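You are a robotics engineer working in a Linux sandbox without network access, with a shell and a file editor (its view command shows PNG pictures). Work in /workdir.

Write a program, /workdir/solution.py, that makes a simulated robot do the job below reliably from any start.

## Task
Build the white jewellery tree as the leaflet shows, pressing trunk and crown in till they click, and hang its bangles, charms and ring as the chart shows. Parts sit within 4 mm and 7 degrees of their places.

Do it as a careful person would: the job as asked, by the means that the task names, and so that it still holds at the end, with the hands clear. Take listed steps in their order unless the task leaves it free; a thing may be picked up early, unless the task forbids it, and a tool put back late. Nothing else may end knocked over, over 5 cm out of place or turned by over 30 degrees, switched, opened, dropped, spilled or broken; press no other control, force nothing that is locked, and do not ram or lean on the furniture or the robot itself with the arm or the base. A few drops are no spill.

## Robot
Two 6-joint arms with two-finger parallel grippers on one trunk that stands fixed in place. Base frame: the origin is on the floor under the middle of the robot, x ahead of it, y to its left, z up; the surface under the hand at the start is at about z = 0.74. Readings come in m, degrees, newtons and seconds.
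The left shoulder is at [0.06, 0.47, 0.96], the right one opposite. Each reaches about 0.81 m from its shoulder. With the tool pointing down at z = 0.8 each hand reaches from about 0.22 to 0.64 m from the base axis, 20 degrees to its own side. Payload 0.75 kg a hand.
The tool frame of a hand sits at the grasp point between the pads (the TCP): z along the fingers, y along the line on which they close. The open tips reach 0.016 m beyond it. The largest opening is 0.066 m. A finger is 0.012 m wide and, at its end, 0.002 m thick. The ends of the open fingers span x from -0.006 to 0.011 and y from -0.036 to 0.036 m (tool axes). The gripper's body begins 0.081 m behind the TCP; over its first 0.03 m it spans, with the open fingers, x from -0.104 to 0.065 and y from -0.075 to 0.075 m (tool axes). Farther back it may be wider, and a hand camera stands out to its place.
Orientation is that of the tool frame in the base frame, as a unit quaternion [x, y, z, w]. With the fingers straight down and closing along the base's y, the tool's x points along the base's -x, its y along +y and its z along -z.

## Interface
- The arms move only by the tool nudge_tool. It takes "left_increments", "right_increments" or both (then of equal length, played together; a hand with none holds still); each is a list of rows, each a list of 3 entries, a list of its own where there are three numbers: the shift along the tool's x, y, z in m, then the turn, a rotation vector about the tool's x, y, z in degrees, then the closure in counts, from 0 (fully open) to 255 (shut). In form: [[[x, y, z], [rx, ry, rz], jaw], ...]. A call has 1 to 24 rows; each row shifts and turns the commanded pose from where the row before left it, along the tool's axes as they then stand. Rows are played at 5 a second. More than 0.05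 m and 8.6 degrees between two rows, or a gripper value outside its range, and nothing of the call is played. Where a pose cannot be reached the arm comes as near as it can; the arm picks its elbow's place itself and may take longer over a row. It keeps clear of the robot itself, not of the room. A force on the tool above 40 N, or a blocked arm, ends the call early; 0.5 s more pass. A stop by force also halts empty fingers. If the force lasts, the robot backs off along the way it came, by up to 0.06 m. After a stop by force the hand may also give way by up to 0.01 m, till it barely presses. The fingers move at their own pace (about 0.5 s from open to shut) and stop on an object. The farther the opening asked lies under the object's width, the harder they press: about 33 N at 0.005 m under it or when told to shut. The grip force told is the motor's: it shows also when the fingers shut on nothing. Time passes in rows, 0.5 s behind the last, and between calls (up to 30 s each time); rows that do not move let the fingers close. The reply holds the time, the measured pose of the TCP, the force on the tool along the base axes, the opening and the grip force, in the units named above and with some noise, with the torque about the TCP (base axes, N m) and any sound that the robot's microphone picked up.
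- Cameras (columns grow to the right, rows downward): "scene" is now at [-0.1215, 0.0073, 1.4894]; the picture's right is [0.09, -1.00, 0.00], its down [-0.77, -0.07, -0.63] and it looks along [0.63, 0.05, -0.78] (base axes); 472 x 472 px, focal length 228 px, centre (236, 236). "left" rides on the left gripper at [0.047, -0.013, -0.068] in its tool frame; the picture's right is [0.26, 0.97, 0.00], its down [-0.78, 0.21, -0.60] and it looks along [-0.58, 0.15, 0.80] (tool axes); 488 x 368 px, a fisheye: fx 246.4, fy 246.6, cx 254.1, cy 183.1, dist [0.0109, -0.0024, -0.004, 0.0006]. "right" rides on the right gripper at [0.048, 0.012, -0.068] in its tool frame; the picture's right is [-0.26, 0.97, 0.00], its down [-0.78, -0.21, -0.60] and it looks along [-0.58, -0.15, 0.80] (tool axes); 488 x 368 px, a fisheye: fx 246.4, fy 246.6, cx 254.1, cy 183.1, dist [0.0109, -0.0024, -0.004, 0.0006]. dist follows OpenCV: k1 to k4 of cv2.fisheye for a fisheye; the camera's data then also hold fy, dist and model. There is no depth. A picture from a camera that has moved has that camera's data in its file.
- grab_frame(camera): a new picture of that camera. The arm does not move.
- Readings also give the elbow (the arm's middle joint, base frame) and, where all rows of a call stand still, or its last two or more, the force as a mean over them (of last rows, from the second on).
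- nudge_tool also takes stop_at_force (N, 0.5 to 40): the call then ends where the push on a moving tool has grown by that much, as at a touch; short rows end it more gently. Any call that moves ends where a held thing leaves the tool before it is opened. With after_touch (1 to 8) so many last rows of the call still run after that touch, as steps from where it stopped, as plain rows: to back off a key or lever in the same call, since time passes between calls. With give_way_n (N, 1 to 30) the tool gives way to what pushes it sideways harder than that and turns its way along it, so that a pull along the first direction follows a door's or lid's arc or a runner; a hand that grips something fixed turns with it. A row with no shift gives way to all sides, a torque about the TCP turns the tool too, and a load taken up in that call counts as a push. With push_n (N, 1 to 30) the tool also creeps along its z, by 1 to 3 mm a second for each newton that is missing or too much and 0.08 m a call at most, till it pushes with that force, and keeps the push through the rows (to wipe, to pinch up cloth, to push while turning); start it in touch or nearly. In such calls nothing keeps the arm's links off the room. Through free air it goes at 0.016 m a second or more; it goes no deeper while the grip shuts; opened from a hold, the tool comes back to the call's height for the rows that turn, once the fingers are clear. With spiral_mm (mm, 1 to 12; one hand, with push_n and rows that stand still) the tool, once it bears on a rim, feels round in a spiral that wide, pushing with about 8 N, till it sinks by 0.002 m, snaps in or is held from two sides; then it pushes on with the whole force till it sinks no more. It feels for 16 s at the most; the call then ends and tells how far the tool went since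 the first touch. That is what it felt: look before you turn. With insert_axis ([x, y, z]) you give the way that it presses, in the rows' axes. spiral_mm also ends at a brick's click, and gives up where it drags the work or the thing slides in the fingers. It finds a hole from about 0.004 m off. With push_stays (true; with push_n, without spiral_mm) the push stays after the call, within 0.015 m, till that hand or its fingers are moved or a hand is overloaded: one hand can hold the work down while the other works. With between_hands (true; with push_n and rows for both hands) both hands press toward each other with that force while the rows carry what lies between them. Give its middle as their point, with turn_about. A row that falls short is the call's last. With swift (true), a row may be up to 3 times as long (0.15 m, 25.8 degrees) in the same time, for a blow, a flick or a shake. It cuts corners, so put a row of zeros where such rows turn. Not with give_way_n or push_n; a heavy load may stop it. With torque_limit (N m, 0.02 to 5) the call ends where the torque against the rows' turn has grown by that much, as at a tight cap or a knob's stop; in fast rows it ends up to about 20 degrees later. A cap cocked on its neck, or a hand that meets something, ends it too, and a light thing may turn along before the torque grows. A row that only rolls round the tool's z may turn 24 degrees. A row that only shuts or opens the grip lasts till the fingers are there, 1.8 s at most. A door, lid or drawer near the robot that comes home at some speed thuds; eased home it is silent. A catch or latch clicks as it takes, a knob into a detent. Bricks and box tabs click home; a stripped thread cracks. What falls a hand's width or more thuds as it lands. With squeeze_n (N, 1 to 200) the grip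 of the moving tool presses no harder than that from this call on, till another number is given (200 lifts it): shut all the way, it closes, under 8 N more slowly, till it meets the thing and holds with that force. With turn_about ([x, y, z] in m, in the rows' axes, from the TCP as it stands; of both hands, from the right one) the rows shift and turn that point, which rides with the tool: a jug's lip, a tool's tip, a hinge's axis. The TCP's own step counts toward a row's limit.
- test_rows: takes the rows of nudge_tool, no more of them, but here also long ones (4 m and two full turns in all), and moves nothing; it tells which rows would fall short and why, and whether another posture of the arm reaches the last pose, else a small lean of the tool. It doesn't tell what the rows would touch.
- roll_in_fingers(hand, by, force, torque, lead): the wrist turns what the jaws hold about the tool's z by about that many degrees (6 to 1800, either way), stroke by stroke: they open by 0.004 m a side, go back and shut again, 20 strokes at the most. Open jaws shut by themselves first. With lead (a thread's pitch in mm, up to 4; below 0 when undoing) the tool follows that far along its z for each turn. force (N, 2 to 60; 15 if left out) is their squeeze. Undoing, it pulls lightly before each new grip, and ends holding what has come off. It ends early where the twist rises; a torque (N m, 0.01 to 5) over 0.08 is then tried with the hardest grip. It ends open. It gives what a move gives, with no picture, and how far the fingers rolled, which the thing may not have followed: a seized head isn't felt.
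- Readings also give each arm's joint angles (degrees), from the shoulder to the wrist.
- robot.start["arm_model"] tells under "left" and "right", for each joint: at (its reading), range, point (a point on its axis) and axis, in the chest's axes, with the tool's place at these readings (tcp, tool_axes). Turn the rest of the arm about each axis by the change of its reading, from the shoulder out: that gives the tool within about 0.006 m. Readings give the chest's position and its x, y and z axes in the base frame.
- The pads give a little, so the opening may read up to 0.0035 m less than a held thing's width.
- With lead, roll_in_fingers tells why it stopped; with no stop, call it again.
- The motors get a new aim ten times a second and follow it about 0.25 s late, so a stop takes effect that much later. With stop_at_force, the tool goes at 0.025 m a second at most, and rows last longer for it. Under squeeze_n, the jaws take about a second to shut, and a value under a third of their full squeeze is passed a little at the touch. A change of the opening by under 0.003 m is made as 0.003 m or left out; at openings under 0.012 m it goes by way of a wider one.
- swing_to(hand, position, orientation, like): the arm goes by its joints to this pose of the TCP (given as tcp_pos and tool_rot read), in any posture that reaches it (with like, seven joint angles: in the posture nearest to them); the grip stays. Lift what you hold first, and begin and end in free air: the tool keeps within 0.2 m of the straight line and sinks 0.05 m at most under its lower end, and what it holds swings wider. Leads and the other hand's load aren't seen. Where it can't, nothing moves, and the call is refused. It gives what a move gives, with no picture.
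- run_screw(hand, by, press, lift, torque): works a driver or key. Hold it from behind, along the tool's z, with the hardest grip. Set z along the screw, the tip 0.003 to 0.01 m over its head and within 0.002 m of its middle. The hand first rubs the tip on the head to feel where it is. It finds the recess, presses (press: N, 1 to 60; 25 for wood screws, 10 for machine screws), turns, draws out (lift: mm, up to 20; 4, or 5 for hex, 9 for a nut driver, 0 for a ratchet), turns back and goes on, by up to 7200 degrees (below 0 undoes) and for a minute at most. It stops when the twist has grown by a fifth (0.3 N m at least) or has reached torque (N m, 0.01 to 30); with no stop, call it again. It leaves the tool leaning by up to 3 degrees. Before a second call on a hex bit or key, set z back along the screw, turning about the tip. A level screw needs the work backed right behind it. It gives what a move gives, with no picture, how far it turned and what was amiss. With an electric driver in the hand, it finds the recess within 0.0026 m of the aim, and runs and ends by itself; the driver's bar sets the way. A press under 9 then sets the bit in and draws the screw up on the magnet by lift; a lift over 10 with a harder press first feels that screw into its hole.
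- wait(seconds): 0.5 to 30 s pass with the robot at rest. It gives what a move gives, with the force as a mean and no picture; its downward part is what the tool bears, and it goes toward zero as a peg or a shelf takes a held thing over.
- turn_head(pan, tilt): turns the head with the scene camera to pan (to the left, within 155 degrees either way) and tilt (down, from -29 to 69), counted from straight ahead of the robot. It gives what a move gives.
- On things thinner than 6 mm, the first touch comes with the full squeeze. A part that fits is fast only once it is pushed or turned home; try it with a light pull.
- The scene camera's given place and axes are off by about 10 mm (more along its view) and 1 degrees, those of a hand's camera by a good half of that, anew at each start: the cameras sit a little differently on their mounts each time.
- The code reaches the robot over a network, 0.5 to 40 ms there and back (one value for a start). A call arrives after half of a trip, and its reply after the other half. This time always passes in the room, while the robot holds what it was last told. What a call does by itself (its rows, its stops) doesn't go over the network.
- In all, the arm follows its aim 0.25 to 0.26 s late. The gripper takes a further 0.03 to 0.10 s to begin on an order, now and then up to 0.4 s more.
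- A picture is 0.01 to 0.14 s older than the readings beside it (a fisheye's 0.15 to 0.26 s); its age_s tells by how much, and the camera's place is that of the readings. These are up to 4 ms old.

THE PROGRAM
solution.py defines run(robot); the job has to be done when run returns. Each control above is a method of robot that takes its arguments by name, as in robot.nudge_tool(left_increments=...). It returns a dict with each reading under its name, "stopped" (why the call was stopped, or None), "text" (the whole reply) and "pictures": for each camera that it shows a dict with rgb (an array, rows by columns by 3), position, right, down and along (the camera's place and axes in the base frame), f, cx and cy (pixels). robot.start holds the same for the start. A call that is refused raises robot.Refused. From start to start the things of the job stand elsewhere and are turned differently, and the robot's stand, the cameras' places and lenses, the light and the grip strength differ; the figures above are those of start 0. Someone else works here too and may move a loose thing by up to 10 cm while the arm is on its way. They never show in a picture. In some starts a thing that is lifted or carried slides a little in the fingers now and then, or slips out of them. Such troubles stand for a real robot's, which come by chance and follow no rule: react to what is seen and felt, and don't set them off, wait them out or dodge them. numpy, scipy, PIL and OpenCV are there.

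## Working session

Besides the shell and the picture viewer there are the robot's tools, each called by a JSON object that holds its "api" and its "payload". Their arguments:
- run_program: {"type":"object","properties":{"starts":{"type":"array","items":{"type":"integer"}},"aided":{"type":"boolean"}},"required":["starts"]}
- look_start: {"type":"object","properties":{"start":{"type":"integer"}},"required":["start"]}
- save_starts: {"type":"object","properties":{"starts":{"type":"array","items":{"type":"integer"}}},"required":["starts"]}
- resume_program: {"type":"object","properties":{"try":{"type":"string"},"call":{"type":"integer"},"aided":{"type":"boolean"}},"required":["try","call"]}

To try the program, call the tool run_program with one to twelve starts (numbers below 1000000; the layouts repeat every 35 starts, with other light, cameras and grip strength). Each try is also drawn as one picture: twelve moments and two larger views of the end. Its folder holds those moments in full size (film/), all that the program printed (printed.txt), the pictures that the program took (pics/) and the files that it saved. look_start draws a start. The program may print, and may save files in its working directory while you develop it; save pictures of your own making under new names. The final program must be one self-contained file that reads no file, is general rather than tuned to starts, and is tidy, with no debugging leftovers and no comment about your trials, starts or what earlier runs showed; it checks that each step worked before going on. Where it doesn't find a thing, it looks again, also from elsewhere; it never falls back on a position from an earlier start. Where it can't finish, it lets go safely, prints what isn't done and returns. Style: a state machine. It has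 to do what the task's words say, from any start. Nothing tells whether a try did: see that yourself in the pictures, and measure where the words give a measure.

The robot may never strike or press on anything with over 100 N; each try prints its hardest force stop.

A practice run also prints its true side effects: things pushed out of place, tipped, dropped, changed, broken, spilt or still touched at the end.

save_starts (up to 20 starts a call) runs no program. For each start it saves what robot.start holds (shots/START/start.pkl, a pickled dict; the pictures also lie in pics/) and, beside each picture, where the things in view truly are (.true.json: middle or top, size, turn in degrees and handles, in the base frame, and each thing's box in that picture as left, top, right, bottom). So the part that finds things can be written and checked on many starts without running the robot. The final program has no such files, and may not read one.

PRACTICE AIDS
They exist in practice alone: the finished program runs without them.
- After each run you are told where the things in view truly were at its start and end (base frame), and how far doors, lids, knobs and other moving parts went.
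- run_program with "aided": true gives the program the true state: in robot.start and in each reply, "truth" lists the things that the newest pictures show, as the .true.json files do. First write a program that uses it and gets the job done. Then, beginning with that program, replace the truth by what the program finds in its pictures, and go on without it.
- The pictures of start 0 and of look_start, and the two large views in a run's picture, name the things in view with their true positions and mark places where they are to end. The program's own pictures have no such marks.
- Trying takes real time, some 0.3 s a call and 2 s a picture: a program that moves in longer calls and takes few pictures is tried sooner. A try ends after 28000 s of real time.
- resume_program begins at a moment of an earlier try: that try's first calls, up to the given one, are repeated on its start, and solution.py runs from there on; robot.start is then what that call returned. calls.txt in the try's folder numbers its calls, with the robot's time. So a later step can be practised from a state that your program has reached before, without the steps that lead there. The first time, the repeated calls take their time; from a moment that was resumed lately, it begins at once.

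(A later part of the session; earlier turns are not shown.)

{"api": "run_program", "payload": {"starts": [160,171,122,123,129,132,133,113,109,115,135,138]}}

```text
start 160: the program ran to its end; ended at 2191 s after 1408 calls; force stops 0; side effects: none; picture: runs/031_start160/film.png
truly, at the start (base frame, m): long bough middle [0.341, 0.281, 0.789], turned 90.0 degrees; purple resin bangle middle [0.575, -0.215, 0.783], turned 0.0 degrees; long bough middle [0.388, 0.281, 0.789], turned 90.0 degrees; teal resin bangle middle [0.575, -0.267, 0.783], turned 0.0 degrees; medium bough middle [0.435, 0.272, 0.789], turned 90.0 degrees; red resin bangle middle [0.575, -0.319, 0.783], turned 0.0 degrees; medium bough middle [0.482, 0.272, 0.789], turned 90.0 degrees; yellow resin bangle middle [0.483, -0.215, 0.783], turned 0.0 degrees; short bough middle [0.528, 0.263, 0.79], turned 90.0 degrees; blue resin bangle middle [0.483, -0.267, 0.783], turned 0.0 degrees; short bough middle [0.575, 0.263, 0.79], turned 90.0 degrees; orange resin bangle middle [0.483, -0.319, 0.783], turned 0.0 degrees; heart hoop charm middle [0.393, -0.3, 0.781], turned 0.0 degrees; square hoop charm middle [0.393, -0.345, 0.781], turned 0.0 degrees; ring spur middle [0.622, 0.101, 0.77], turned 33.0 degrees; green resin ring middle [0.271, -0.103, 0.745], turned 6.0 degrees
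truly, at the end (base frame, m): long bough middle [0.551, -0.095, 0.869], turned -66.0 degrees; purple resin bangle middle [0.557, -0.108, 0.844], turned 23.0 degrees; long bough middle [0.469, 0.096, 0.869], turned 114.0 degrees; teal resin bangle middle [0.463, 0.108, 0.844], turned 23.0 degrees; medium bough middle [0.468, -0.084, 0.945], turned -116.0 degrees; red resin bangle middle [0.466, -0.089, 0.919], turned -26.0 degrees; medium bough middle [0.553, 0.085, 0.945], turned 64.0 degrees; yellow resin bangle middle [0.553, 0.09, 0.919], turned -33.0 degrees; short bough middle [0.543, -0.078, 1.005], turned -67.0 degrees; blue resin bangle middle [0.542, -0.076, 0.98], turned 22.0 degrees; short bough middle [0.477, 0.079, 1.005], turned 113.0 degrees; orange resin bangle middle [0.478, 0.078, 0.98], turned 24.0 degrees; heart hoop charm middle [0.486, -0.041, 1.035], turned -31.0 degrees; square hoop charm middle [0.535, 0.042, 1.035], turned 149.0 degrees; ring spur middle [0.455, 0.0, 0.788], turned -85.0 degrees; green resin ring middle [0.453, 0.0, 0.785], turned -120.0 degrees
draw: the short left bough does not come out
The tree is built and hung.

start 171: the program ran to its end; ended at 2269 s after 1433 calls; force stops 0; side effects: none; picture: runs/031_start171/film.png
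truly, at the start (base frame, m): long bough middle [0.341, 0.281, 0.789], turned 90.0 degrees; purple resin bangle middle [0.575, -0.215, 0.783], turned 0.0 degrees; long bough middle [0.388, 0.281, 0.789], turned 90.0 degrees; teal resin bangle middle [0.575, -0.267, 0.783], turned 0.0 degrees; medium bough middle [0.435, 0.272, 0.789], turned 90.0 degrees; red resin bangle middle [0.575, -0.319, 0.783], turned 0.0 degrees; medium bough middle [0.482, 0.272, 0.789], turned 90.0 degrees; yellow resin bangle middle [0.483, -0.215, 0.783], turned 0.0 degrees; short bough middle [0.528, 0.263, 0.79], turned 90.0 degrees; blue resin bangle middle [0.483, -0.267, 0.783], turned 0.0 degrees; short bough middle [0.575, 0.263, 0.79], turned 90.0 degrees; orange resin bangle middle [0.483, -0.319, 0.783], turned 0.0 degrees; heart hoop charm middle [0.393, -0.3, 0.781], turned 0.0 degrees; square hoop charm middle [0.393, -0.345, 0.781], turned 0.0 degrees; ring spur middle [0.297, 0.26, 0.781], turned 159.0 degrees; green resin ring middle [0.269, -0.1, 0.745], turned 101.0 degrees
truly, at the end (base frame, m): long bough middle [0.551, -0.096, 0.869], turned -66.0 degrees; purple resin bangle middle [0.558, -0.108, 0.844], turned 23.0 degrees; long bough middle [0.469, 0.095, 0.869], turned 114.0 degrees; teal resin bangle middle [0.462, 0.107, 0.843], turned 21.0 degrees; medium bough middle [0.468, -0.085, 0.945], turned -116.0 degrees; red resin bangle middle [0.467, -0.09, 0.919], turned -24.0 degrees; medium bough middle [0.552, 0.085, 0.945], turned 64.0 degrees; yellow resin bangle middle [0.553, 0.091, 0.919], turned 11.0 degrees; short bough middle [0.542, -0.079, 1.005], turned -68.0 degrees; blue resin bangle middle [0.542, -0.077, 0.98], turned 20.0 degrees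; short bough middle [0.478, 0.079, 1.005], turned 112.0 degrees; orange resin bangle middle [0.478, 0.077, 0.98], turned 22.0 degrees; heart hoop charm middle [0.486, -0.042, 1.035], turned 149.0 degrees; square hoop charm middle [0.535, 0.042, 1.035], turned -31.0 degrees; ring spur middle [0.455, 0.0, 0.788], turned -90.0 degrees; green resin ring middle [0.455, -0.001, 0.785], turned 29.0 degrees
pick: the left arm is held up
The tree is built and hung.

start 122: the program ran to its end; ended at 2162 s after 1324 calls; force stops 0; side effects: none; picture: runs/031_start122/film.png
truly, at the start (base frame, m): long bough middle [0.341, 0.281, 0.789], turned 90.0 degrees; purple resin bangle middle [0.575, -0.215, 0.783], turned 0.0 degrees; long bough middle [0.388, 0.281, 0.789], turned 90.0 degrees; teal resin bangle middle [0.575, -0.267, 0.783], turned 0.0 degrees; medium bough middle [0.435, 0.272, 0.789], turned 90.0 degrees; red resin bangle middle [0.575, -0.319, 0.783], turned 0.0 degrees; medium bough middle [0.482, 0.272, 0.789], turned 90.0 degrees; yellow resin bangle middle [0.483, -0.215, 0.783], turned 0.0 degrees; short bough middle [0.528, 0.263, 0.79], turned 90.0 degrees; blue resin bangle middle [0.483, -0.267, 0.783], turned 0.0 degrees; short bough middle [0.575, 0.263, 0.79], turned 90.0 degrees; orange resin bangle middle [0.483, -0.319, 0.783], turned 0.0 degrees; heart hoop charm middle [0.393, -0.3, 0.781], turned 0.0 degrees; square hoop charm middle [0.393, -0.345, 0.781], turned 0.0 degrees; ring spur middle [0.63, 0.301, 0.77], turned -72.0 degrees; green resin ring middle [0.459, -0.399, 0.745], turned -15.0 degrees
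truly, at the end (base frame, m): long bough middle [0.551, -0.095, 0.869], turned -66.0 degrees; purple resin bangle middle [0.559, -0.107, 0.843], turned 25.0 degrees; long bough middle [0.468, 0.095, 0.869], turned 114.0 degrees; teal resin bangle middle [0.462, 0.107, 0.844], turned 23.0 degrees; medium bough middle [0.467, -0.084, 0.945], turned -116.0 degrees; red resin bangle middle [0.466, -0.089, 0.92], turned -25.0 degrees; medium bough middle [0.552, 0.085, 0.945], turned 64.0 degrees; yellow resin bangle middle [0.554, 0.091, 0.92], turned -9.0 degrees; short bough middle [0.541, -0.079, 1.005], turned -69.0 degrees; blue resin bangle middle [0.539, -0.076, 0.98], turned 24.0 degrees; short bough middle [0.479, 0.079, 1.005], turned 111.0 degrees; orange resin bangle middle [0.479, 0.078, 0.98], turned 21.0 degrees; heart hoop charm middle [0.484, -0.04, 1.035], turned -32.0 degrees; square hoop charm middle [0.536, 0.042, 1.035], turned 148.0 degrees; long trunk piece middle [0.51, 0.0, 0.81], turned 90.0 degrees; medium trunk piece middle [0.51, 0.0, 0.893], turned 90.0 degrees
The tree is built and hung.

start 123: the program ran to its end; ended at 2365 s after 1511 calls; force stops 0; side effects: none; picture: runs/031_start123/film.png
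truly, at the start (base frame, m): long bough middle [0.391, 0.331, 0.789], turned 90.0 degrees; purple resin bangle middle [0.625, -0.165, 0.783], turned 0.0 degrees; long bough middle [0.438, 0.331, 0.789], turned 90.0 degrees; teal resin bangle middle [0.625, -0.217, 0.783], turned 0.0 degrees; medium bough middle [0.485, 0.322, 0.789], turned 90.0 degrees; red resin bangle middle [0.625, -0.269, 0.783], turned 0.0 degrees; medium bough middle [0.532, 0.322, 0.789], turned 90.0 degrees; yellow resin bangle middle [0.533, -0.165, 0.783], turned 0.0 degrees; short bough middle [0.578, 0.313, 0.79], turned 90.0 degrees; blue resin bangle middle [0.533, -0.217, 0.783], turned 0.0 degrees; short bough middle [0.625, 0.313, 0.79], turned 90.0 degrees; orange resin bangle middle [0.533, -0.269, 0.783], turned 0.0 degrees; heart hoop charm middle [0.443, -0.25, 0.781], turned 0.0 degrees; square hoop charm middle [0.443, -0.295, 0.781], turned 0.0 degrees; ring spur middle [0.313, 0.215, 0.77], turned -57.0 degrees; green resin ring middle [0.404, -0.004, 0.756], turned 88.0 degrees
truly, at the end (base frame, m): long bough middle [0.603, -0.046, 0.869], turned -67.0 degrees; purple resin bangle middle [0.609, -0.058, 0.844], turned 21.0 degrees; long bough middle [0.525, 0.146, 0.869], turned 113.0 degrees; teal resin bangle middle [0.519, 0.16, 0.844], turned 33.0 degrees; medium bough middle [0.52, -0.034, 0.945], turned -117.0 degrees; red resin bangle middle [0.519, -0.039, 0.92], turned -22.0 degrees; medium bough middle [0.608, 0.134, 0.945], turned 63.0 degrees; yellow resin bangle middle [0.609, 0.139, 0.92], turned 161.0 degrees; short bough middle [0.595, -0.029, 1.005], turned -68.0 degrees; blue resin bangle middle [0.595, -0.028, 0.98], turned 21.0 degrees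; short bough middle [0.533, 0.129, 1.005], turned 112.0 degrees; orange resin bangle middle [0.534, 0.128, 0.98], turned 16.0 degrees; heart hoop charm middle [0.539, 0.01, 1.035], turned -32.0 degrees; square hoop charm middle [0.59, 0.09, 1.035], turned 141.0 degrees; green resin ring middle [0.509, 0.051, 0.785], turned 158.0 degrees; long trunk piece middle [0.564, 0.05, 0.81], turned 89.0 degrees
lift: stopped in row 6 (left hand): the held thing left the tool; the commanded pose is now the measured one
The tree is built and hung.

start 129: the program ran to its end; ended at 2256 s after 1443 calls; force stops 0; side effects: none; picture: runs/031_start129/film.png
truly, at the start (base frame, m): long bough middle [0.391, 0.181, 0.789], turned 90.0 degrees; purple resin bangle middle [0.625, -0.315, 0.783], turned 0.0 degrees; long bough middle [0.438, 0.181, 0.789], turned 90.0 degrees; teal resin bangle middle [0.625, -0.367, 0.783], turned 0.0 degrees; medium bough middle [0.485, 0.172, 0.789], turned 90.0 degrees; red resin bangle middle [0.625, -0.419, 0.783], turned 0.0 degrees; medium bough middle [0.532, 0.172, 0.789], turned 90.0 degrees; yellow resin bangle middle [0.533, -0.315, 0.783], turned 0.0 degrees; short bough middle [0.578, 0.163, 0.79], turned 90.0 degrees; blue resin bangle middle [0.533, -0.367, 0.783], turned 0.0 degrees; short bough middle [0.625, 0.163, 0.79], turned 90.0 degrees; orange resin bangle middle [0.533, -0.419, 0.783], turned 0.0 degrees; heart hoop charm middle [0.443, -0.4, 0.781], turned 0.0 degrees; square hoop charm middle [0.443, -0.445, 0.781], turned 0.0 degrees; ring spur middle [0.528, 0.053, 0.781], turned 88.0 degrees; green resin ring middle [0.443, -0.178, 0.756], turned 175.0 degrees
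truly, at the end (base frame, m): long bough middle [0.601, -0.195, 0.869], turned -66.0 degrees; purple resin bangle middle [0.608, -0.209, 0.844], turned 24.0 degrees; long bough middle [0.519, -0.005, 0.869], turned 114.0 degrees; teal resin bangle middle [0.512, 0.008, 0.843], turned 24.0 degrees; medium bough middle [0.516, -0.184, 0.945], turned -117.0 degrees; red resin bangle middle [0.515, -0.191, 0.919], turned -26.0 degrees; medium bough middle [0.603, -0.016, 0.945], turned 63.0 degrees; yellow resin bangle middle [0.604, -0.012, 0.92], turned -26.0 degrees; short bough middle [0.591, -0.179, 1.005], turned -68.0 degrees; blue resin bangle middle [0.59, -0.177, 0.98], turned 24.0 degrees; short bough middle [0.528, -0.021, 1.005], turned 112.0 degrees; orange resin bangle middle [0.529, -0.023, 0.981], turned 23.0 degrees; heart hoop charm middle [0.534, -0.142, 1.035], turned -32.0 degrees; square hoop charm middle [0.585, -0.059, 1.035], turned 148.0 degrees; ring spur middle [0.505, -0.1, 0.788], turned 90.0 degrees; green resin ring middle [0.504, -0.099, 0.785], turned -167.0 degrees
insert: the medium trunk does not go in
The tree is built and hung.

start 132: the program ran to its end; ended at 2484 s after 1548 calls; force stops 0; side effects: none; picture: runs/031_start132/film.png
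truly, at the start (base frame, m): long bough middle [0.341, 0.331, 0.789], turned 90.0 degrees; purple resin bangle middle [0.575, -0.165, 0.783], turned 0.0 degrees; long bough middle [0.388, 0.331, 0.789], turned 90.0 degrees; teal resin bangle middle [0.575, -0.217, 0.783], turned 0.0 degrees; medium bough middle [0.435, 0.322, 0.789], turned 90.0 degrees; red resin bangle middle [0.575, -0.269, 0.783], turned 0.0 degrees; medium bough middle [0.482, 0.322, 0.789], turned 90.0 degrees; yellow resin bangle middle [0.483, -0.165, 0.783], turned 0.0 degrees; short bough middle [0.528, 0.313, 0.79], turned 90.0 degrees; blue resin bangle middle [0.483, -0.217, 0.783], turned 0.0 degrees; short bough middle [0.575, 0.313, 0.79], turned 90.0 degrees; orange resin bangle middle [0.483, -0.269, 0.783], turned 0.0 degrees; heart hoop charm middle [0.393, -0.25, 0.781], turned 0.0 degrees; square hoop charm middle [0.393, -0.295, 0.781], turned 0.0 degrees; ring spur middle [0.647, 0.097, 0.77], turned 40.0 degrees; green resin ring middle [0.571, -0.307, 0.756], turned -85.0 degrees
truly, at the end (base frame, m): long bough middle [0.552, -0.045, 0.869], turned -66.0 degrees; purple resin bangle middle [0.559, -0.057, 0.843], turned 25.0 degrees; long bough middle [0.469, 0.145, 0.869], turned 114.0 degrees; teal resin bangle middle [0.463, 0.155, 0.844], turned -148.0 degrees; medium bough middle [0.469, -0.035, 0.945], turned -115.0 degrees; red resin bangle middle [0.468, -0.04, 0.92], turned -25.0 degrees; medium bough middle [0.552, 0.135, 0.945], turned 65.0 degrees; yellow resin bangle middle [0.552, 0.14, 0.919], turned 154.0 degrees; short bough middle [0.543, -0.029, 1.005], turned -67.0 degrees; blue resin bangle middle [0.543, -0.028, 0.98], turned 23.0 degrees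; short bough middle [0.478, 0.128, 1.005], turned 113.0 degrees; orange resin bangle middle [0.479, 0.126, 0.98], turned 26.0 degrees; heart hoop charm middle [0.485, 0.007, 1.035], turned -32.0 degrees; square hoop charm middle [0.535, 0.091, 1.035], turned -31.0 degrees; long trunk piece middle [0.51, 0.05, 0.81], turned -90.0 degrees; medium trunk piece middle [0.51, 0.05, 0.893], turned 91.0 degrees
insert: the spur does not go in
The tree is built and hung.

start 133: the program ran to its end; ended at 2370 s after 1452 calls; force stops 0; side effects: none; picture: runs/031_start133/film.png
truly, at the start (base frame, m): long bough middle [0.391, 0.231, 0.789], turned 90.0 degrees; purple resin bangle middle [0.625, -0.265, 0.783], turned 0.0 degrees; long bough middle [0.438, 0.231, 0.789], turned 90.0 degrees; teal resin bangle middle [0.625, -0.317, 0.783], turned 0.0 degrees; medium bough middle [0.485, 0.222, 0.789], turned 90.0 degrees; red resin bangle middle [0.625, -0.369, 0.783], turned 0.0 degrees; medium bough middle [0.532, 0.222, 0.789], turned 90.0 degrees; yellow resin bangle middle [0.533, -0.265, 0.783], turned 0.0 degrees; short bough middle [0.578, 0.213, 0.79], turned 90.0 degrees; blue resin bangle middle [0.533, -0.317, 0.783], turned 0.0 degrees; short bough middle [0.625, 0.213, 0.79], turned 90.0 degrees; orange resin bangle middle [0.533, -0.369, 0.783], turned 0.0 degrees; heart hoop charm middle [0.443, -0.35, 0.781], turned 0.0 degrees; square hoop charm middle [0.443, -0.395, 0.781], turned 0.0 degrees; ring spur middle [0.654, 0.072, 0.781], turned 52.0 degrees; green resin ring middle [0.633, -0.223, 0.756], turned 63.0 degrees
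truly, at the end (base frame, m): long bough middle [0.602, -0.144, 0.869], turned -66.0 degrees; purple resin bangle middle [0.609, -0.155, 0.843], turned 25.0 degrees; long bough middle [0.518, 0.046, 0.869], turned 114.0 degrees; teal resin bangle middle [0.512, 0.058, 0.843], turned 25.0 degrees; medium bough middle [0.518, -0.134, 0.945], turned -115.0 degrees; red resin bangle middle [0.517, -0.14, 0.92], turned -25.0 degrees; medium bough middle [0.601, 0.036, 0.945], turned 65.0 degrees; yellow resin bangle middle [0.602, 0.04, 0.92], turned -10.0 degrees; short bough middle [0.593, -0.127, 1.005], turned -67.0 degrees; blue resin bangle middle [0.592, -0.127, 0.98], turned 22.0 degrees; short bough middle [0.527, 0.029, 1.005], turned 113.0 degrees; orange resin bangle middle [0.527, 0.029, 0.98], turned 23.0 degrees; heart hoop charm middle [0.535, -0.091, 1.035], turned -30.0 degrees; square hoop charm middle [0.584, -0.007, 1.035], turned 146.0 degrees; ring spur middle [0.505, -0.049, 0.788], turned -90.0 degrees; green resin ring middle [0.506, -0.049, 0.785], turned 104.0 degrees
pick: the fingers have missed the orange bangle
The tree is built and hung.

start 113: the program ran to its end; ended at 2503 s after 1611 calls; force stops 0; side effects: none; picture: runs/031_start113/film.png
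truly, at the start (base frame, m): long bough middle [0.441, 0.331, 0.789], turned 90.0 degrees; purple resin bangle middle [0.675, -0.165, 0.783], turned 0.0 degrees; long bough middle [0.488, 0.331, 0.789], turned 90.0 degrees; teal resin bangle middle [0.675, -0.217, 0.783], turned 0.0 degrees; medium bough middle [0.535, 0.322, 0.789], turned 90.0 degrees; red resin bangle middle [0.675, -0.269, 0.783], turned 0.0 degrees; medium bough middle [0.582, 0.322, 0.789], turned 90.0 degrees; yellow resin bangle middle [0.583, -0.165, 0.783], turned 0.0 degrees; short bough middle [0.628, 0.313, 0.79], turned 90.0 degrees; blue resin bangle middle [0.583, -0.217, 0.783], turned 0.0 degrees; short bough middle [0.675, 0.313, 0.79], turned 90.0 degrees; orange resin bangle middle [0.583, -0.269, 0.783], turned 0.0 degrees; heart hoop charm middle [0.493, -0.25, 0.781], turned 0.0 degrees; square hoop charm middle [0.493, -0.295, 0.781], turned 0.0 degrees; ring spur middle [0.64, 0.2, 0.781], turned -170.0 degrees; green resin ring middle [0.366, -0.155, 0.745], turned 134.0 degrees
truly, at the end (base frame, m): long bough middle [0.653, -0.048, 0.869], turned -67.0 degrees; purple resin bangle middle [0.66, -0.06, 0.843], turned 24.0 degrees; long bough middle [0.573, 0.143, 0.869], turned 113.0 degrees; teal resin bangle middle [0.567, 0.156, 0.844], turned 34.0 degrees; medium bough middle [0.569, -0.036, 0.945], turned -117.0 degrees; red resin bangle middle [0.567, -0.042, 0.92], turned -22.0 degrees; medium bough middle [0.658, 0.131, 0.945], turned 63.0 degrees; yellow resin bangle middle [0.66, 0.136, 0.92], turned 128.0 degrees; short bough middle [0.642, -0.033, 1.005], turned -70.0 degrees; blue resin bangle middle [0.642, -0.031, 0.98], turned 21.0 degrees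; short bough middle [0.584, 0.127, 1.005], turned 110.0 degrees; orange resin bangle middle [0.585, 0.126, 0.98], turned 172.0 degrees; heart hoop charm middle [0.587, 0.007, 1.035], turned -31.0 degrees; square hoop charm middle [0.638, 0.087, 1.035], turned 144.0 degrees; ring spur middle [0.558, 0.048, 0.788], turned 179.0 degrees; green resin ring middle [0.558, 0.047, 0.785], turned -137.0 degrees
The tree is built and hung.

start 109: the program ran to its end; ended at 2535 s after 1603 calls; force stops 0; side effects: none; picture: runs/031_start109/film.png
truly, at the start (base frame, m): long bough middle [0.391, 0.331, 0.789], turned 90.0 degrees; purple resin bangle middle [0.625, -0.165, 0.783], turned 0.0 degrees; long bough middle [0.438, 0.331, 0.789], turned 90.0 degrees; teal resin bangle middle [0.625, -0.217, 0.783], turned 0.0 degrees; medium bough middle [0.485, 0.322, 0.789], turned 90.0 degrees; red resin bangle middle [0.625, -0.269, 0.783], turned 0.0 degrees; medium bough middle [0.532, 0.322, 0.789], turned 90.0 degrees; yellow resin bangle middle [0.533, -0.165, 0.783], turned 0.0 degrees; short bough middle [0.578, 0.313, 0.79], turned 90.0 degrees; blue resin bangle middle [0.533, -0.217, 0.783], turned 0.0 degrees; short bough middle [0.625, 0.313, 0.79], turned 90.0 degrees; orange resin bangle middle [0.533, -0.269, 0.783], turned 0.0 degrees; heart hoop charm middle [0.443, -0.25, 0.781], turned 0.0 degrees; square hoop charm middle [0.443, -0.295, 0.781], turned 0.0 degrees; ring spur middle [0.656, -0.006, 0.781], turned -102.0 degrees; green resin ring middle [0.533, -0.114, 0.756], turned -125.0 degrees
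truly, at the end (base frame, m): long bough middle [0.602, -0.047, 0.869], turned -69.0 degrees; purple resin bangle middle [0.608, -0.06, 0.844], turned 21.0 degrees; long bough middle [0.531, 0.147, 0.869], turned 111.0 degrees; teal resin bangle middle [0.524, 0.16, 0.843], turned 13.0 degrees; medium bough middle [0.519, -0.032, 0.945], turned -119.0 degrees; red resin bangle middle [0.518, -0.036, 0.919], turned 151.0 degrees; medium bough middle [0.614, 0.132, 0.945], turned 61.0 degrees; yellow resin bangle middle [0.615, 0.136, 0.92], turned 126.0 degrees; short bough middle [0.593, -0.031, 1.005], turned -72.0 degrees; blue resin bangle middle [0.592, -0.028, 0.981], turned 18.0 degrees; short bough middle [0.54, 0.131, 1.005], turned 108.0 degrees; orange resin bangle middle [0.541, 0.126, 0.981], turned -149.0 degrees; heart hoop charm middle [0.539, 0.01, 1.035], turned -34.0 degrees; square hoop charm middle [0.593, 0.089, 1.035], turned 145.0 degrees; ring spur middle [0.512, 0.053, 0.788], turned 0.0 degrees; green resin ring middle [0.51, 0.052, 0.785], turned -136.0 degrees
bring: the right arm has fallen short
The tree is built and hung.

start 115: the program ran to its end; ended at 2271 s after 1374 calls; force stops 0; side effects: none; picture: runs/031_start115/film.png
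truly, at the start (base frame, m): long bough middle [0.341, 0.281, 0.789], turned 90.0 degrees; purple resin bangle middle [0.575, -0.215, 0.783], turned 0.0 degrees; long bough middle [0.388, 0.281, 0.789], turned 90.0 degrees; teal resin bangle middle [0.575, -0.267, 0.783], turned 0.0 degrees; medium bough middle [0.435, 0.272, 0.789], turned 90.0 degrees; red resin bangle middle [0.575, -0.319, 0.783], turned 0.0 degrees; medium bough middle [0.482, 0.272, 0.789], turned 90.0 degrees; yellow resin bangle middle [0.483, -0.215, 0.783], turned 0.0 degrees; short bough middle [0.528, 0.263, 0.79], turned 90.0 degrees; blue resin bangle middle [0.483, -0.267, 0.783], turned 0.0 degrees; short bough middle [0.575, 0.263, 0.79], turned 90.0 degrees; orange resin bangle middle [0.483, -0.319, 0.783], turned 0.0 degrees; heart hoop charm middle [0.393, -0.3, 0.781], turned 0.0 degrees; square hoop charm middle [0.393, -0.345, 0.781], turned 0.0 degrees; ring spur middle [0.585, -0.107, 0.781], turned 53.0 degrees; green resin ring middle [0.497, -0.155, 0.756], turned 14.0 degrees
truly, at the end (base frame, m): long bough middle [0.553, -0.095, 0.869], turned -65.0 degrees; purple resin bangle middle [0.56, -0.108, 0.844], turned 22.0 degrees; long bough middle [0.469, 0.095, 0.869], turned 115.0 degrees; teal resin bangle middle [0.463, 0.106, 0.843], turned 24.0 degrees; medium bough middle [0.468, -0.085, 0.945], turned -116.0 degrees; red resin bangle middle [0.467, -0.09, 0.919], turned -25.0 degrees; medium bough middle [0.553, 0.085, 0.945], turned 64.0 degrees; yellow resin bangle middle [0.554, 0.089, 0.92], turned -34.0 degrees; short bough middle [0.542, -0.079, 1.005], turned -68.0 degrees; blue resin bangle middle [0.542, -0.078, 0.98], turned 22.0 degrees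; short bough middle [0.479, 0.079, 1.005], turned 112.0 degrees; orange resin bangle middle [0.48, 0.075, 0.981], turned 21.0 degrees; heart hoop charm middle [0.485, -0.043, 1.035], turned 149.0 degrees; square hoop charm middle [0.536, 0.043, 1.035], turned -31.0 degrees; ring spur middle [0.456, 0.0, 0.788], turned 90.0 degrees; green resin ring middle [0.454, 0.001, 0.785], turned 65.0 degrees
The tree is built and hung.

start 135: the program ran to its end; ended at 2397 s after 1503 calls; force stops 0; side effects: none; picture: runs/031_start135/film.png
truly, at the start (base frame, m): long bough middle [0.391, 0.231, 0.789], turned 90.0 degrees; purple resin bangle middle [0.625, -0.265, 0.783], turned 0.0 degrees; long bough middle [0.438, 0.231, 0.789], turned 90.0 degrees; teal resin bangle middle [0.625, -0.317, 0.783], turned 0.0 degrees; medium bough middle [0.485, 0.222, 0.789], turned 90.0 degrees; red resin bangle middle [0.625, -0.369, 0.783], turned 0.0 degrees; medium bough middle [0.532, 0.222, 0.789], turned 90.0 degrees; yellow resin bangle middle [0.533, -0.265, 0.783], turned 0.0 degrees; short bough middle [0.578, 0.213, 0.79], turned 90.0 degrees; blue resin bangle middle [0.533, -0.317, 0.783], turned 0.0 degrees; short bough middle [0.625, 0.213, 0.79], turned 90.0 degrees; orange resin bangle middle [0.533, -0.369, 0.783], turned 0.0 degrees; heart hoop charm middle [0.443, -0.35, 0.781], turned 0.0 degrees; square hoop charm middle [0.443, -0.395, 0.781], turned 0.0 degrees; ring spur middle [0.671, -0.099, 0.77], turned -112.0 degrees; long trunk piece middle [0.356, 0.088, 0.763], turned -15.0 degrees
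truly, at the end (base frame, m): long bough middle [0.603, -0.145, 0.869], turned -65.0 degrees; purple resin bangle middle [0.61, -0.157, 0.843], turned 26.0 degrees; long bough middle [0.518, 0.044, 0.869], turned 115.0 degrees; teal resin bangle middle [0.512, 0.056, 0.843], turned 26.0 degrees; medium bough middle [0.518, -0.135, 0.945], turned -116.0 degrees; red resin bangle middle [0.517, -0.14, 0.919], turned -23.0 degrees; medium bough middle [0.602, 0.034, 0.945], turned 64.0 degrees; yellow resin bangle middle [0.603, 0.039, 0.92], turned -4.0 degrees; short bough middle [0.593, -0.129, 1.005], turned -67.0 degrees; blue resin bangle middle [0.592, -0.128, 0.98], turned 24.0 degrees; short bough middle [0.527, 0.028, 1.005], turned 113.0 degrees; orange resin bangle middle [0.527, 0.027, 0.98], turned 23.0 degrees; heart hoop charm middle [0.536, -0.093, 1.035], turned -30.0 degrees; square hoop charm middle [0.585, -0.008, 1.035], turned 149.0 degrees; ring spur middle [0.505, -0.05, 0.788], turned -90.0 degrees; green resin ring middle [0.503, -0.051, 0.785], turned -148.0 degrees
draw: stopped in row 5 (left hand): the held thing left the tool; the commanded pose is now the measured one
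The tree is built and hung.

start 138: the program ran to its end; ended at 2294 s after 1419 calls; force stops 0; side effects: none; picture: runs/031_start138/film.png
truly, at the start (base frame, m): long bough middle [0.391, 0.331, 0.789], turned 90.0 degrees; purple resin bangle middle [0.625, -0.165, 0.783], turned 0.0 degrees; long bough middle [0.438, 0.331, 0.789], turned 90.0 degrees; teal resin bangle middle [0.625, -0.217, 0.783], turned 0.0 degrees; medium bough middle [0.485, 0.322, 0.789], turned 90.0 degrees; red resin bangle middle [0.625, -0.269, 0.783], turned 0.0 degrees; medium bough middle [0.532, 0.322, 0.789], turned 90.0 degrees; yellow resin bangle middle [0.533, -0.165, 0.783], turned 0.0 degrees; short bough middle [0.578, 0.313, 0.79], turned 90.0 degrees; blue resin bangle middle [0.533, -0.217, 0.783], turned 0.0 degrees; short bough middle [0.625, 0.313, 0.79], turned 90.0 degrees; orange resin bangle middle [0.533, -0.269, 0.783], turned 0.0 degrees; heart hoop charm middle [0.443, -0.25, 0.781], turned 0.0 degrees; square hoop charm middle [0.443, -0.295, 0.781], turned 0.0 degrees; ring spur middle [0.66, 0.196, 0.781], turned 141.0 degrees; green resin ring middle [0.448, -0.392, 0.745], turned -139.0 degrees
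truly, at the end (base frame, m): long bough middle [0.602, -0.045, 0.869], turned -66.0 degrees; purple resin bangle middle [0.608, -0.057, 0.844], turned 26.0 degrees; long bough middle [0.519, 0.145, 0.869], turned 114.0 degrees; teal resin bangle middle [0.514, 0.155, 0.843], turned -167.0 degrees; medium bough middle [0.515, -0.034, 0.945], turned -118.0 degrees; red resin bangle middle [0.515, -0.037, 0.92], turned -23.0 degrees; medium bough middle [0.605, 0.133, 0.945], turned 62.0 degrees; yellow resin bangle middle [0.606, 0.137, 0.92], turned 158.0 degrees; short bough middle [0.591, -0.03, 1.005], turned -69.0 degrees; blue resin bangle middle [0.59, -0.028, 0.98], turned 22.0 degrees; short bough middle [0.53, 0.129, 1.005], turned 111.0 degrees; orange resin bangle middle [0.531, 0.127, 0.98], turned 18.0 degrees; heart hoop charm middle [0.534, 0.009, 1.035], turned -32.0 degrees; square hoop charm middle [0.585, 0.09, 1.035], turned 142.0 degrees; ring spur middle [0.505, 0.05, 0.788], turned -180.0 degrees; green resin ring middle [0.504, 0.05, 0.785], turned 6.0 degrees
pick: the spur is not where it was
The tree is built and hung.
```

```bash
cd /workdir && ls runs/031_start122/film/ && python3 - <<'EOF'
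import cv2,glob,numpy as np
ims=[]
for s in (122,132,123):
    fs=sorted(glob.glob('/workdir/runs/031_start%d/v*_spur.jpg'%s)+glob.glob('/workdir/runs/031_start%d/v*_green_ring.jpg'%s))
    print(fs[-2:])
    im=cv2.imread(fs[-1]);im=cv2.resize(im,(1400,int(1400*im.shape[0]/im.shape[1]))) if im.shape[1]>1000 else np.pad(cv2.resize(im,(700,528)),((0,0),(0,700),(0,0)))
    cv2.putText(im,str(s),(600,30),0,1,(0,255,255),2);ims.append(im)
cv2.imwrite('/workdir/tmp/a.png',np.vstack(ims))
EOF
for s in 122 132 123; do grep -E "REVIEW (spur|green)" runs/031_start$s/out.txt; done
```

```text
00_0s.png
01_47s.png
02_88s.png
03_177s.png
04_309s.png
05_506s.png
06_725s.png
07_1001s.png
08_1236s.png
09_1520s.png
10_1784s.png
11_2162s.png
['/workdir/runs/031_start122/v1317_green_ring.jpg', '/workdir/runs/031_start122/v1317_spur.jpg']
['/workdir/runs/031_start132/v1544_green_ring.jpg', '/workdir/runs/031_start132/v1544_spur.jpg']
['/workdir/runs/031_start123/v1507_green_ring.jpg', '/workdir/runs/031_start123/v1507_spur.jpg']
1317 2141.0 REVIEW spur True True [-0.19 -0.56  0.15 -0.44 -0.48 -0.  ]
1317 2141.0 REVIEW green ring True True [-0.64  0.58  0.7   5.83 -6.96 -0.02]
1544 2465.5 REVIEW spur True True [ 2.62  1.8  -1.51  4.55 -6.33  0.04]
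1544 2465.5 REVIEW green ring True True [ 0.3  -0.17  1.58  0.38 -2.42 -0.04]
1507 2347.6 REVIEW spur True True [-0.12  0.63 -0.08  1.01  0.26 -0.01]
1507 2347.6 REVIEW green ring True True [ 0.24 -0.35 -1.12 -7.42 -4.29 -0.16]
```

View /workdir/tmp/a.png

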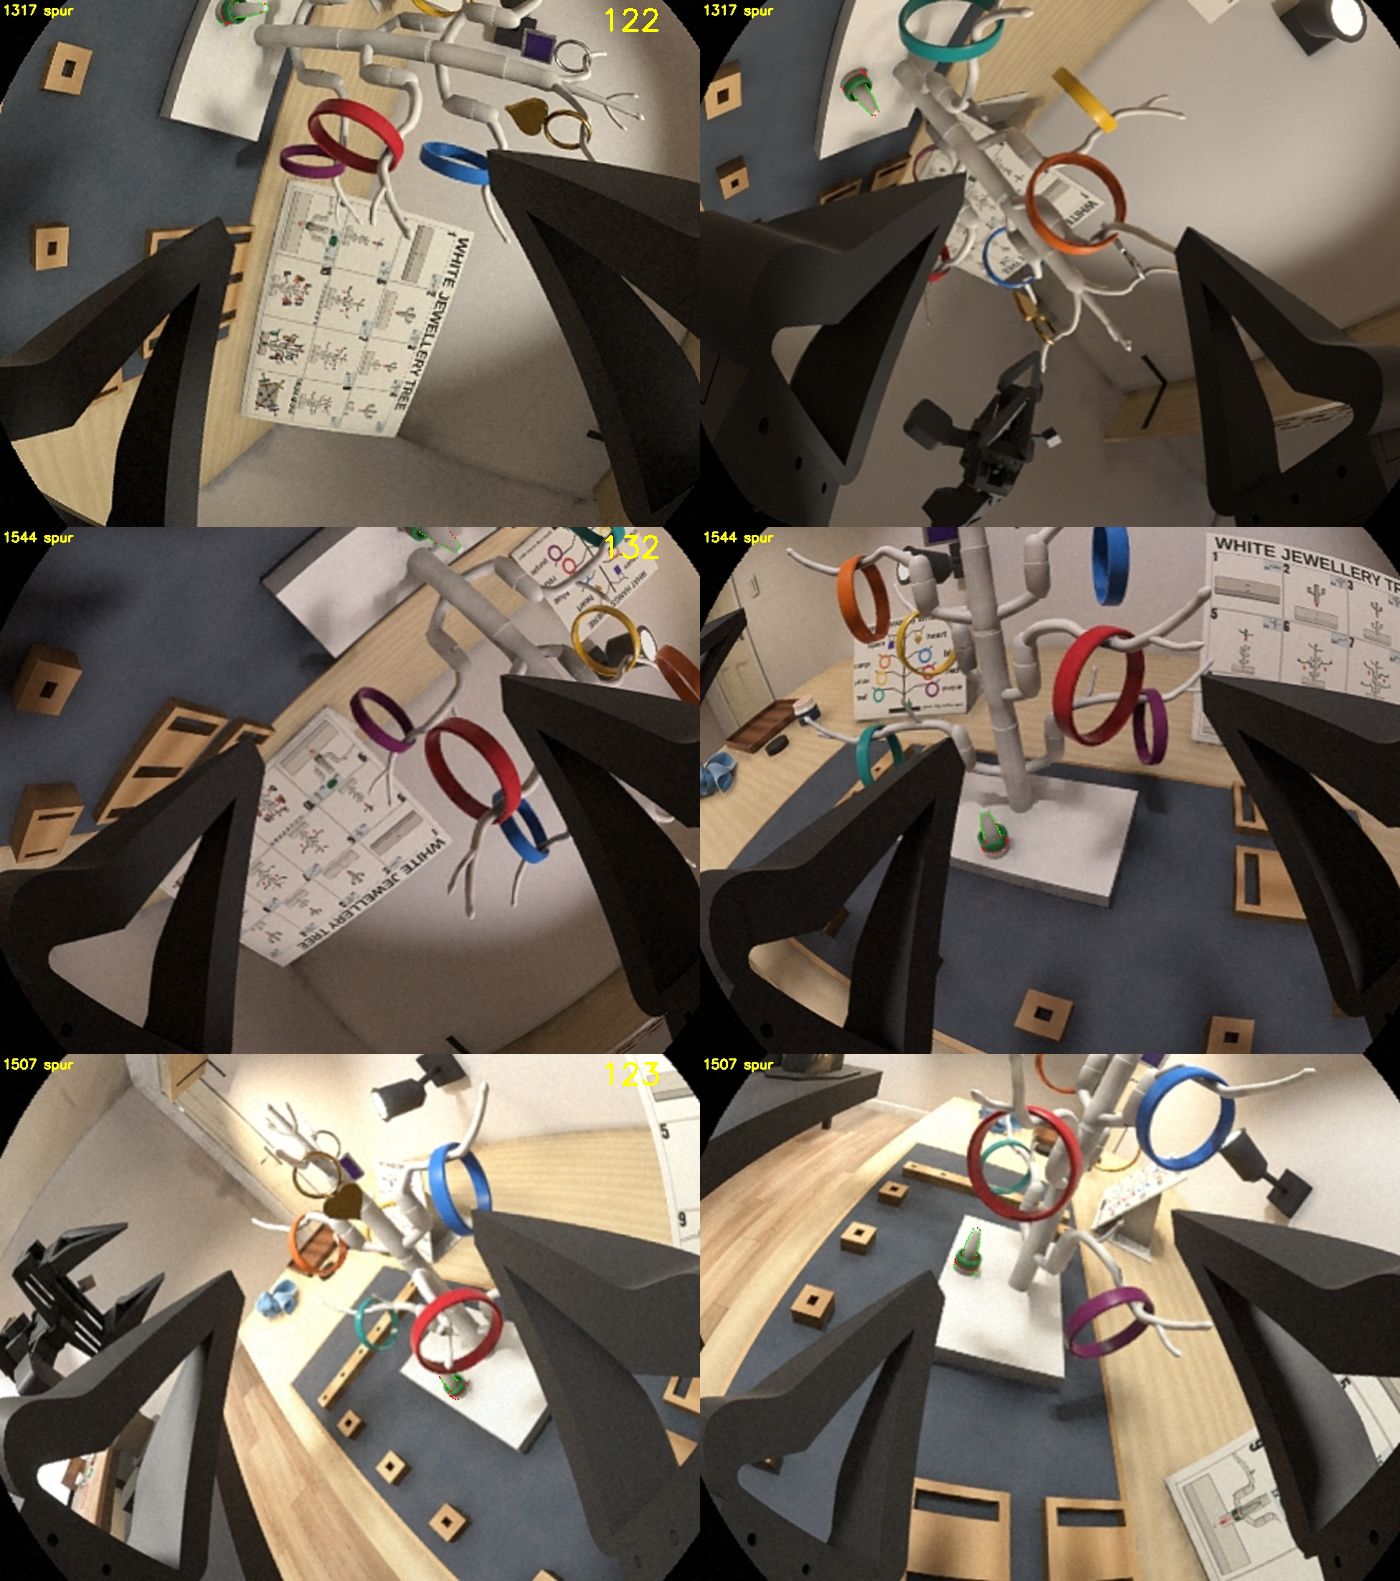

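```bash
cd /workdir; for s in 171 133; do echo == $s; grep -B11 -A1 SETBACK runs/031_start$s/out.txt | cut -c1-200; done; echo == 109;  grep -B4 -A1 SETBACK runs/031_start109/out.txt | cut -c1-260; grep -E "REBASE" runs/031_start*/out.txt | cut -c1-120
```

```text
== 171
 904 1362.9 locate green ring blur 4.0 share 0.59 w 129 True  [-0.5   0.06 -0.09  2.64  2.09 -0.11] [0.08 0.07 0.16 0.76 0.83 4.  ] |
 904 1362.9 ===== PICK green ring wall 2443 cpu 208 mem 254
 904 1362.9 plan left (5.6, 0) 0.0 home [ 0.  0. 40.]
 908 1377.6 stay left [ 63.9   40.9   85.07  28.44  29.09 127.  ] [-0.17 -0.1  -0.12  0.07  0.06 -0.18] [ 1.  1. -1.] [ 0.15 -0.27 -0.85] miss 2.5
 909 1377.6 locate camera blur 1.1 share 0.77 w 38 True  [ 0.22  0.41  0.06 -0.01  0.   -0.03] [0.32 0.35 0.34 0.14 0.14 0.08] | 0.77/38 0.00/0 0.00/0 0.00/0 0.00/0 0.00/0
 909 1377.6 locate green ring blur 1.9 share 0.67 w 51 True  [0.1  0.26 0.47 1.34 0.26 0.01] [0.21 0.21 0.63 0.87 0.89 4.12] |
 910 1379.4 travel left [ 64.7   46.17  80.57  28.33  28.09 127.58] [ 0.11  0.04 -0.07 -0.2   0.11  0.14] [ 1.  1. -1.] [ 0.15 -0.29 -0.84] miss 1.0
 911 1379.4 locate camera blur 0.8 share 0.79 w 27 True  [-0.3   0.39  0.02  0.03  0.02 -0.03] [0.26 0.27 0.28 0.14 0.14 0.08] | 0.79/27 0.00/0 0.00/0 0.00/0 0.00/0 0.00/0
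 911 1379.4 locate green ring blur 2.5 share 0.64 w 65 True  [ 0.12  0.1   0.89  1.98 -0.91  0.01] [0.16 0.14 0.45 0.71 0.75 4.24] |
 912 1380.8 travel left [ 65.25  49.76  77.16  28.03  27.74 128.24] [-0.12 -1.03  0.05 -0.22 -0.1   0.26] [ 1.  1. -1.] [ 0.15 -0.3  -0.84] miss 11.1
 913 1381.7 
 913 1381.7 SETBACK PICK the left arm is held up
 913 1381.7 ===== RECOVER green ring wall 2470 cpu 214 mem 254
== 133
1212 1967.7 locate camera blur 0.8 share 0.85 w 202 True  [-0.24  0.3   0.07 -0.03 -0.09  0.01] [0.33 0.35 0.19 0.1  0.08 0.05] | 0.84/193 0.92/9 0.00/0 0.00/0 0.00/0 0.00/0
1212 1967.7 locate orange bangle blur 1.9 share 0.65 w 47 True  [-0.11  2.5  -0.33  0.17 -0.01  0.  ] [0.28 0.71 0.19 0.36 0.26 2.24] |
1213 1969.5 travel right [11.27 34.98 79.83  1.62 67.22 14.28] [ 0.01  0.09  0.06 -0.22  0.38  0.22] [-0.  1.  1.] [ 0.   -0.23  0.15] miss 2.2
1214 1969.5 locate camera blur 0.4 share 0.85 w 163 True  [ 0.18 -0.05 -0.29  0.01 -0.02  0.  ] [0.29 0.26 0.15 0.08 0.08 0.05] | 0.85/163 0.00/0 0.00/0 0.00/0 0.00/0 0.00/0
1214 1969.5 locate orange bangle blur 2.3 share 0.65 w 55 True  [-0.64  4.75  0.27 -1.96 -0.42 -0.  ] [0.25 0.62 0.15 0.23 0.21 2.45] |
1215 1970.7 travel right [12.19 36.56 80.2  -0.53 65.7  16.56] [-0.1   0.23 -0.04  0.34  0.37 -0.54] [1. 1. 1.] [ 0.15 -0.23  0.16] miss 2.5
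1216 1971.6 settle right [ 1.62  0.17  1.85 -0.11 -0.38 -0.17] step [ 0.09 -0.21  0.  ] got [ 0.2  -0.02  0.13] lead [ 0.04 -2.45  0.06  0.01 -0.36  0.03] [0. 1. 0.]
1217 1972.5 settle right [ 1.7   0.05  2.27  0.16 -0.27  0.04] step [-0.09 -0.27  0.  ] got [-0.   -0.11 -0.01] lead [-0.21 -2.87  0.07  0.14 -0.52 -0.2 ] [1. 1. 0.]
1218 1973.4 settle right [ 1.4  -0.06  1.27  0.13 -0.2   0.05] step [-0.09 -0.15  0.  ] got [-0.27 -0.16  0.04] lead [-0.01 -2.7   0.03 -0.09 -0.34  0.17] [0. 0. 0.]
1219 1974.9 grip right 0.0 0.012 24.8 [ 0.  31.5  0. ]
1219 1974.9 
1219 1974.9 SETBACK PICK the fingers have missed the orange bangle
1219 1974.9 ===== RECOVER orange bangle wall 3301 cpu 368 mem 240
== 109
 970 1524.0 ===== BRING short left bough wall 2745 cpu 287 mem 268
 972 1537.8 stay left [ 53.9   41.53  52.39 -61.51  75.63 135.03] [-0.17 -0.12  0.1   0.33 -0.14 -0.3 ] [-1.  1.  1.] [-0.15 -0.3   0.12] miss 1.3
 972 1537.8 vantage right inf
 974 1542.0 
 974 1542.0 SETBACK BRING the right arm has fallen short
 974 1542.0 ===== RECOVER short left bough wall 2770 cpu 291 mem 268
runs/031_start138/out.txt: 230  421.0 REBASE [526.25  45.59 740.     0.    -0.    -0.  ]
runs/031_start138/out.txt: 230  421.0 REBASE [55.5  -0.45 32.66 -0.03  0.02  0.  ]
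```

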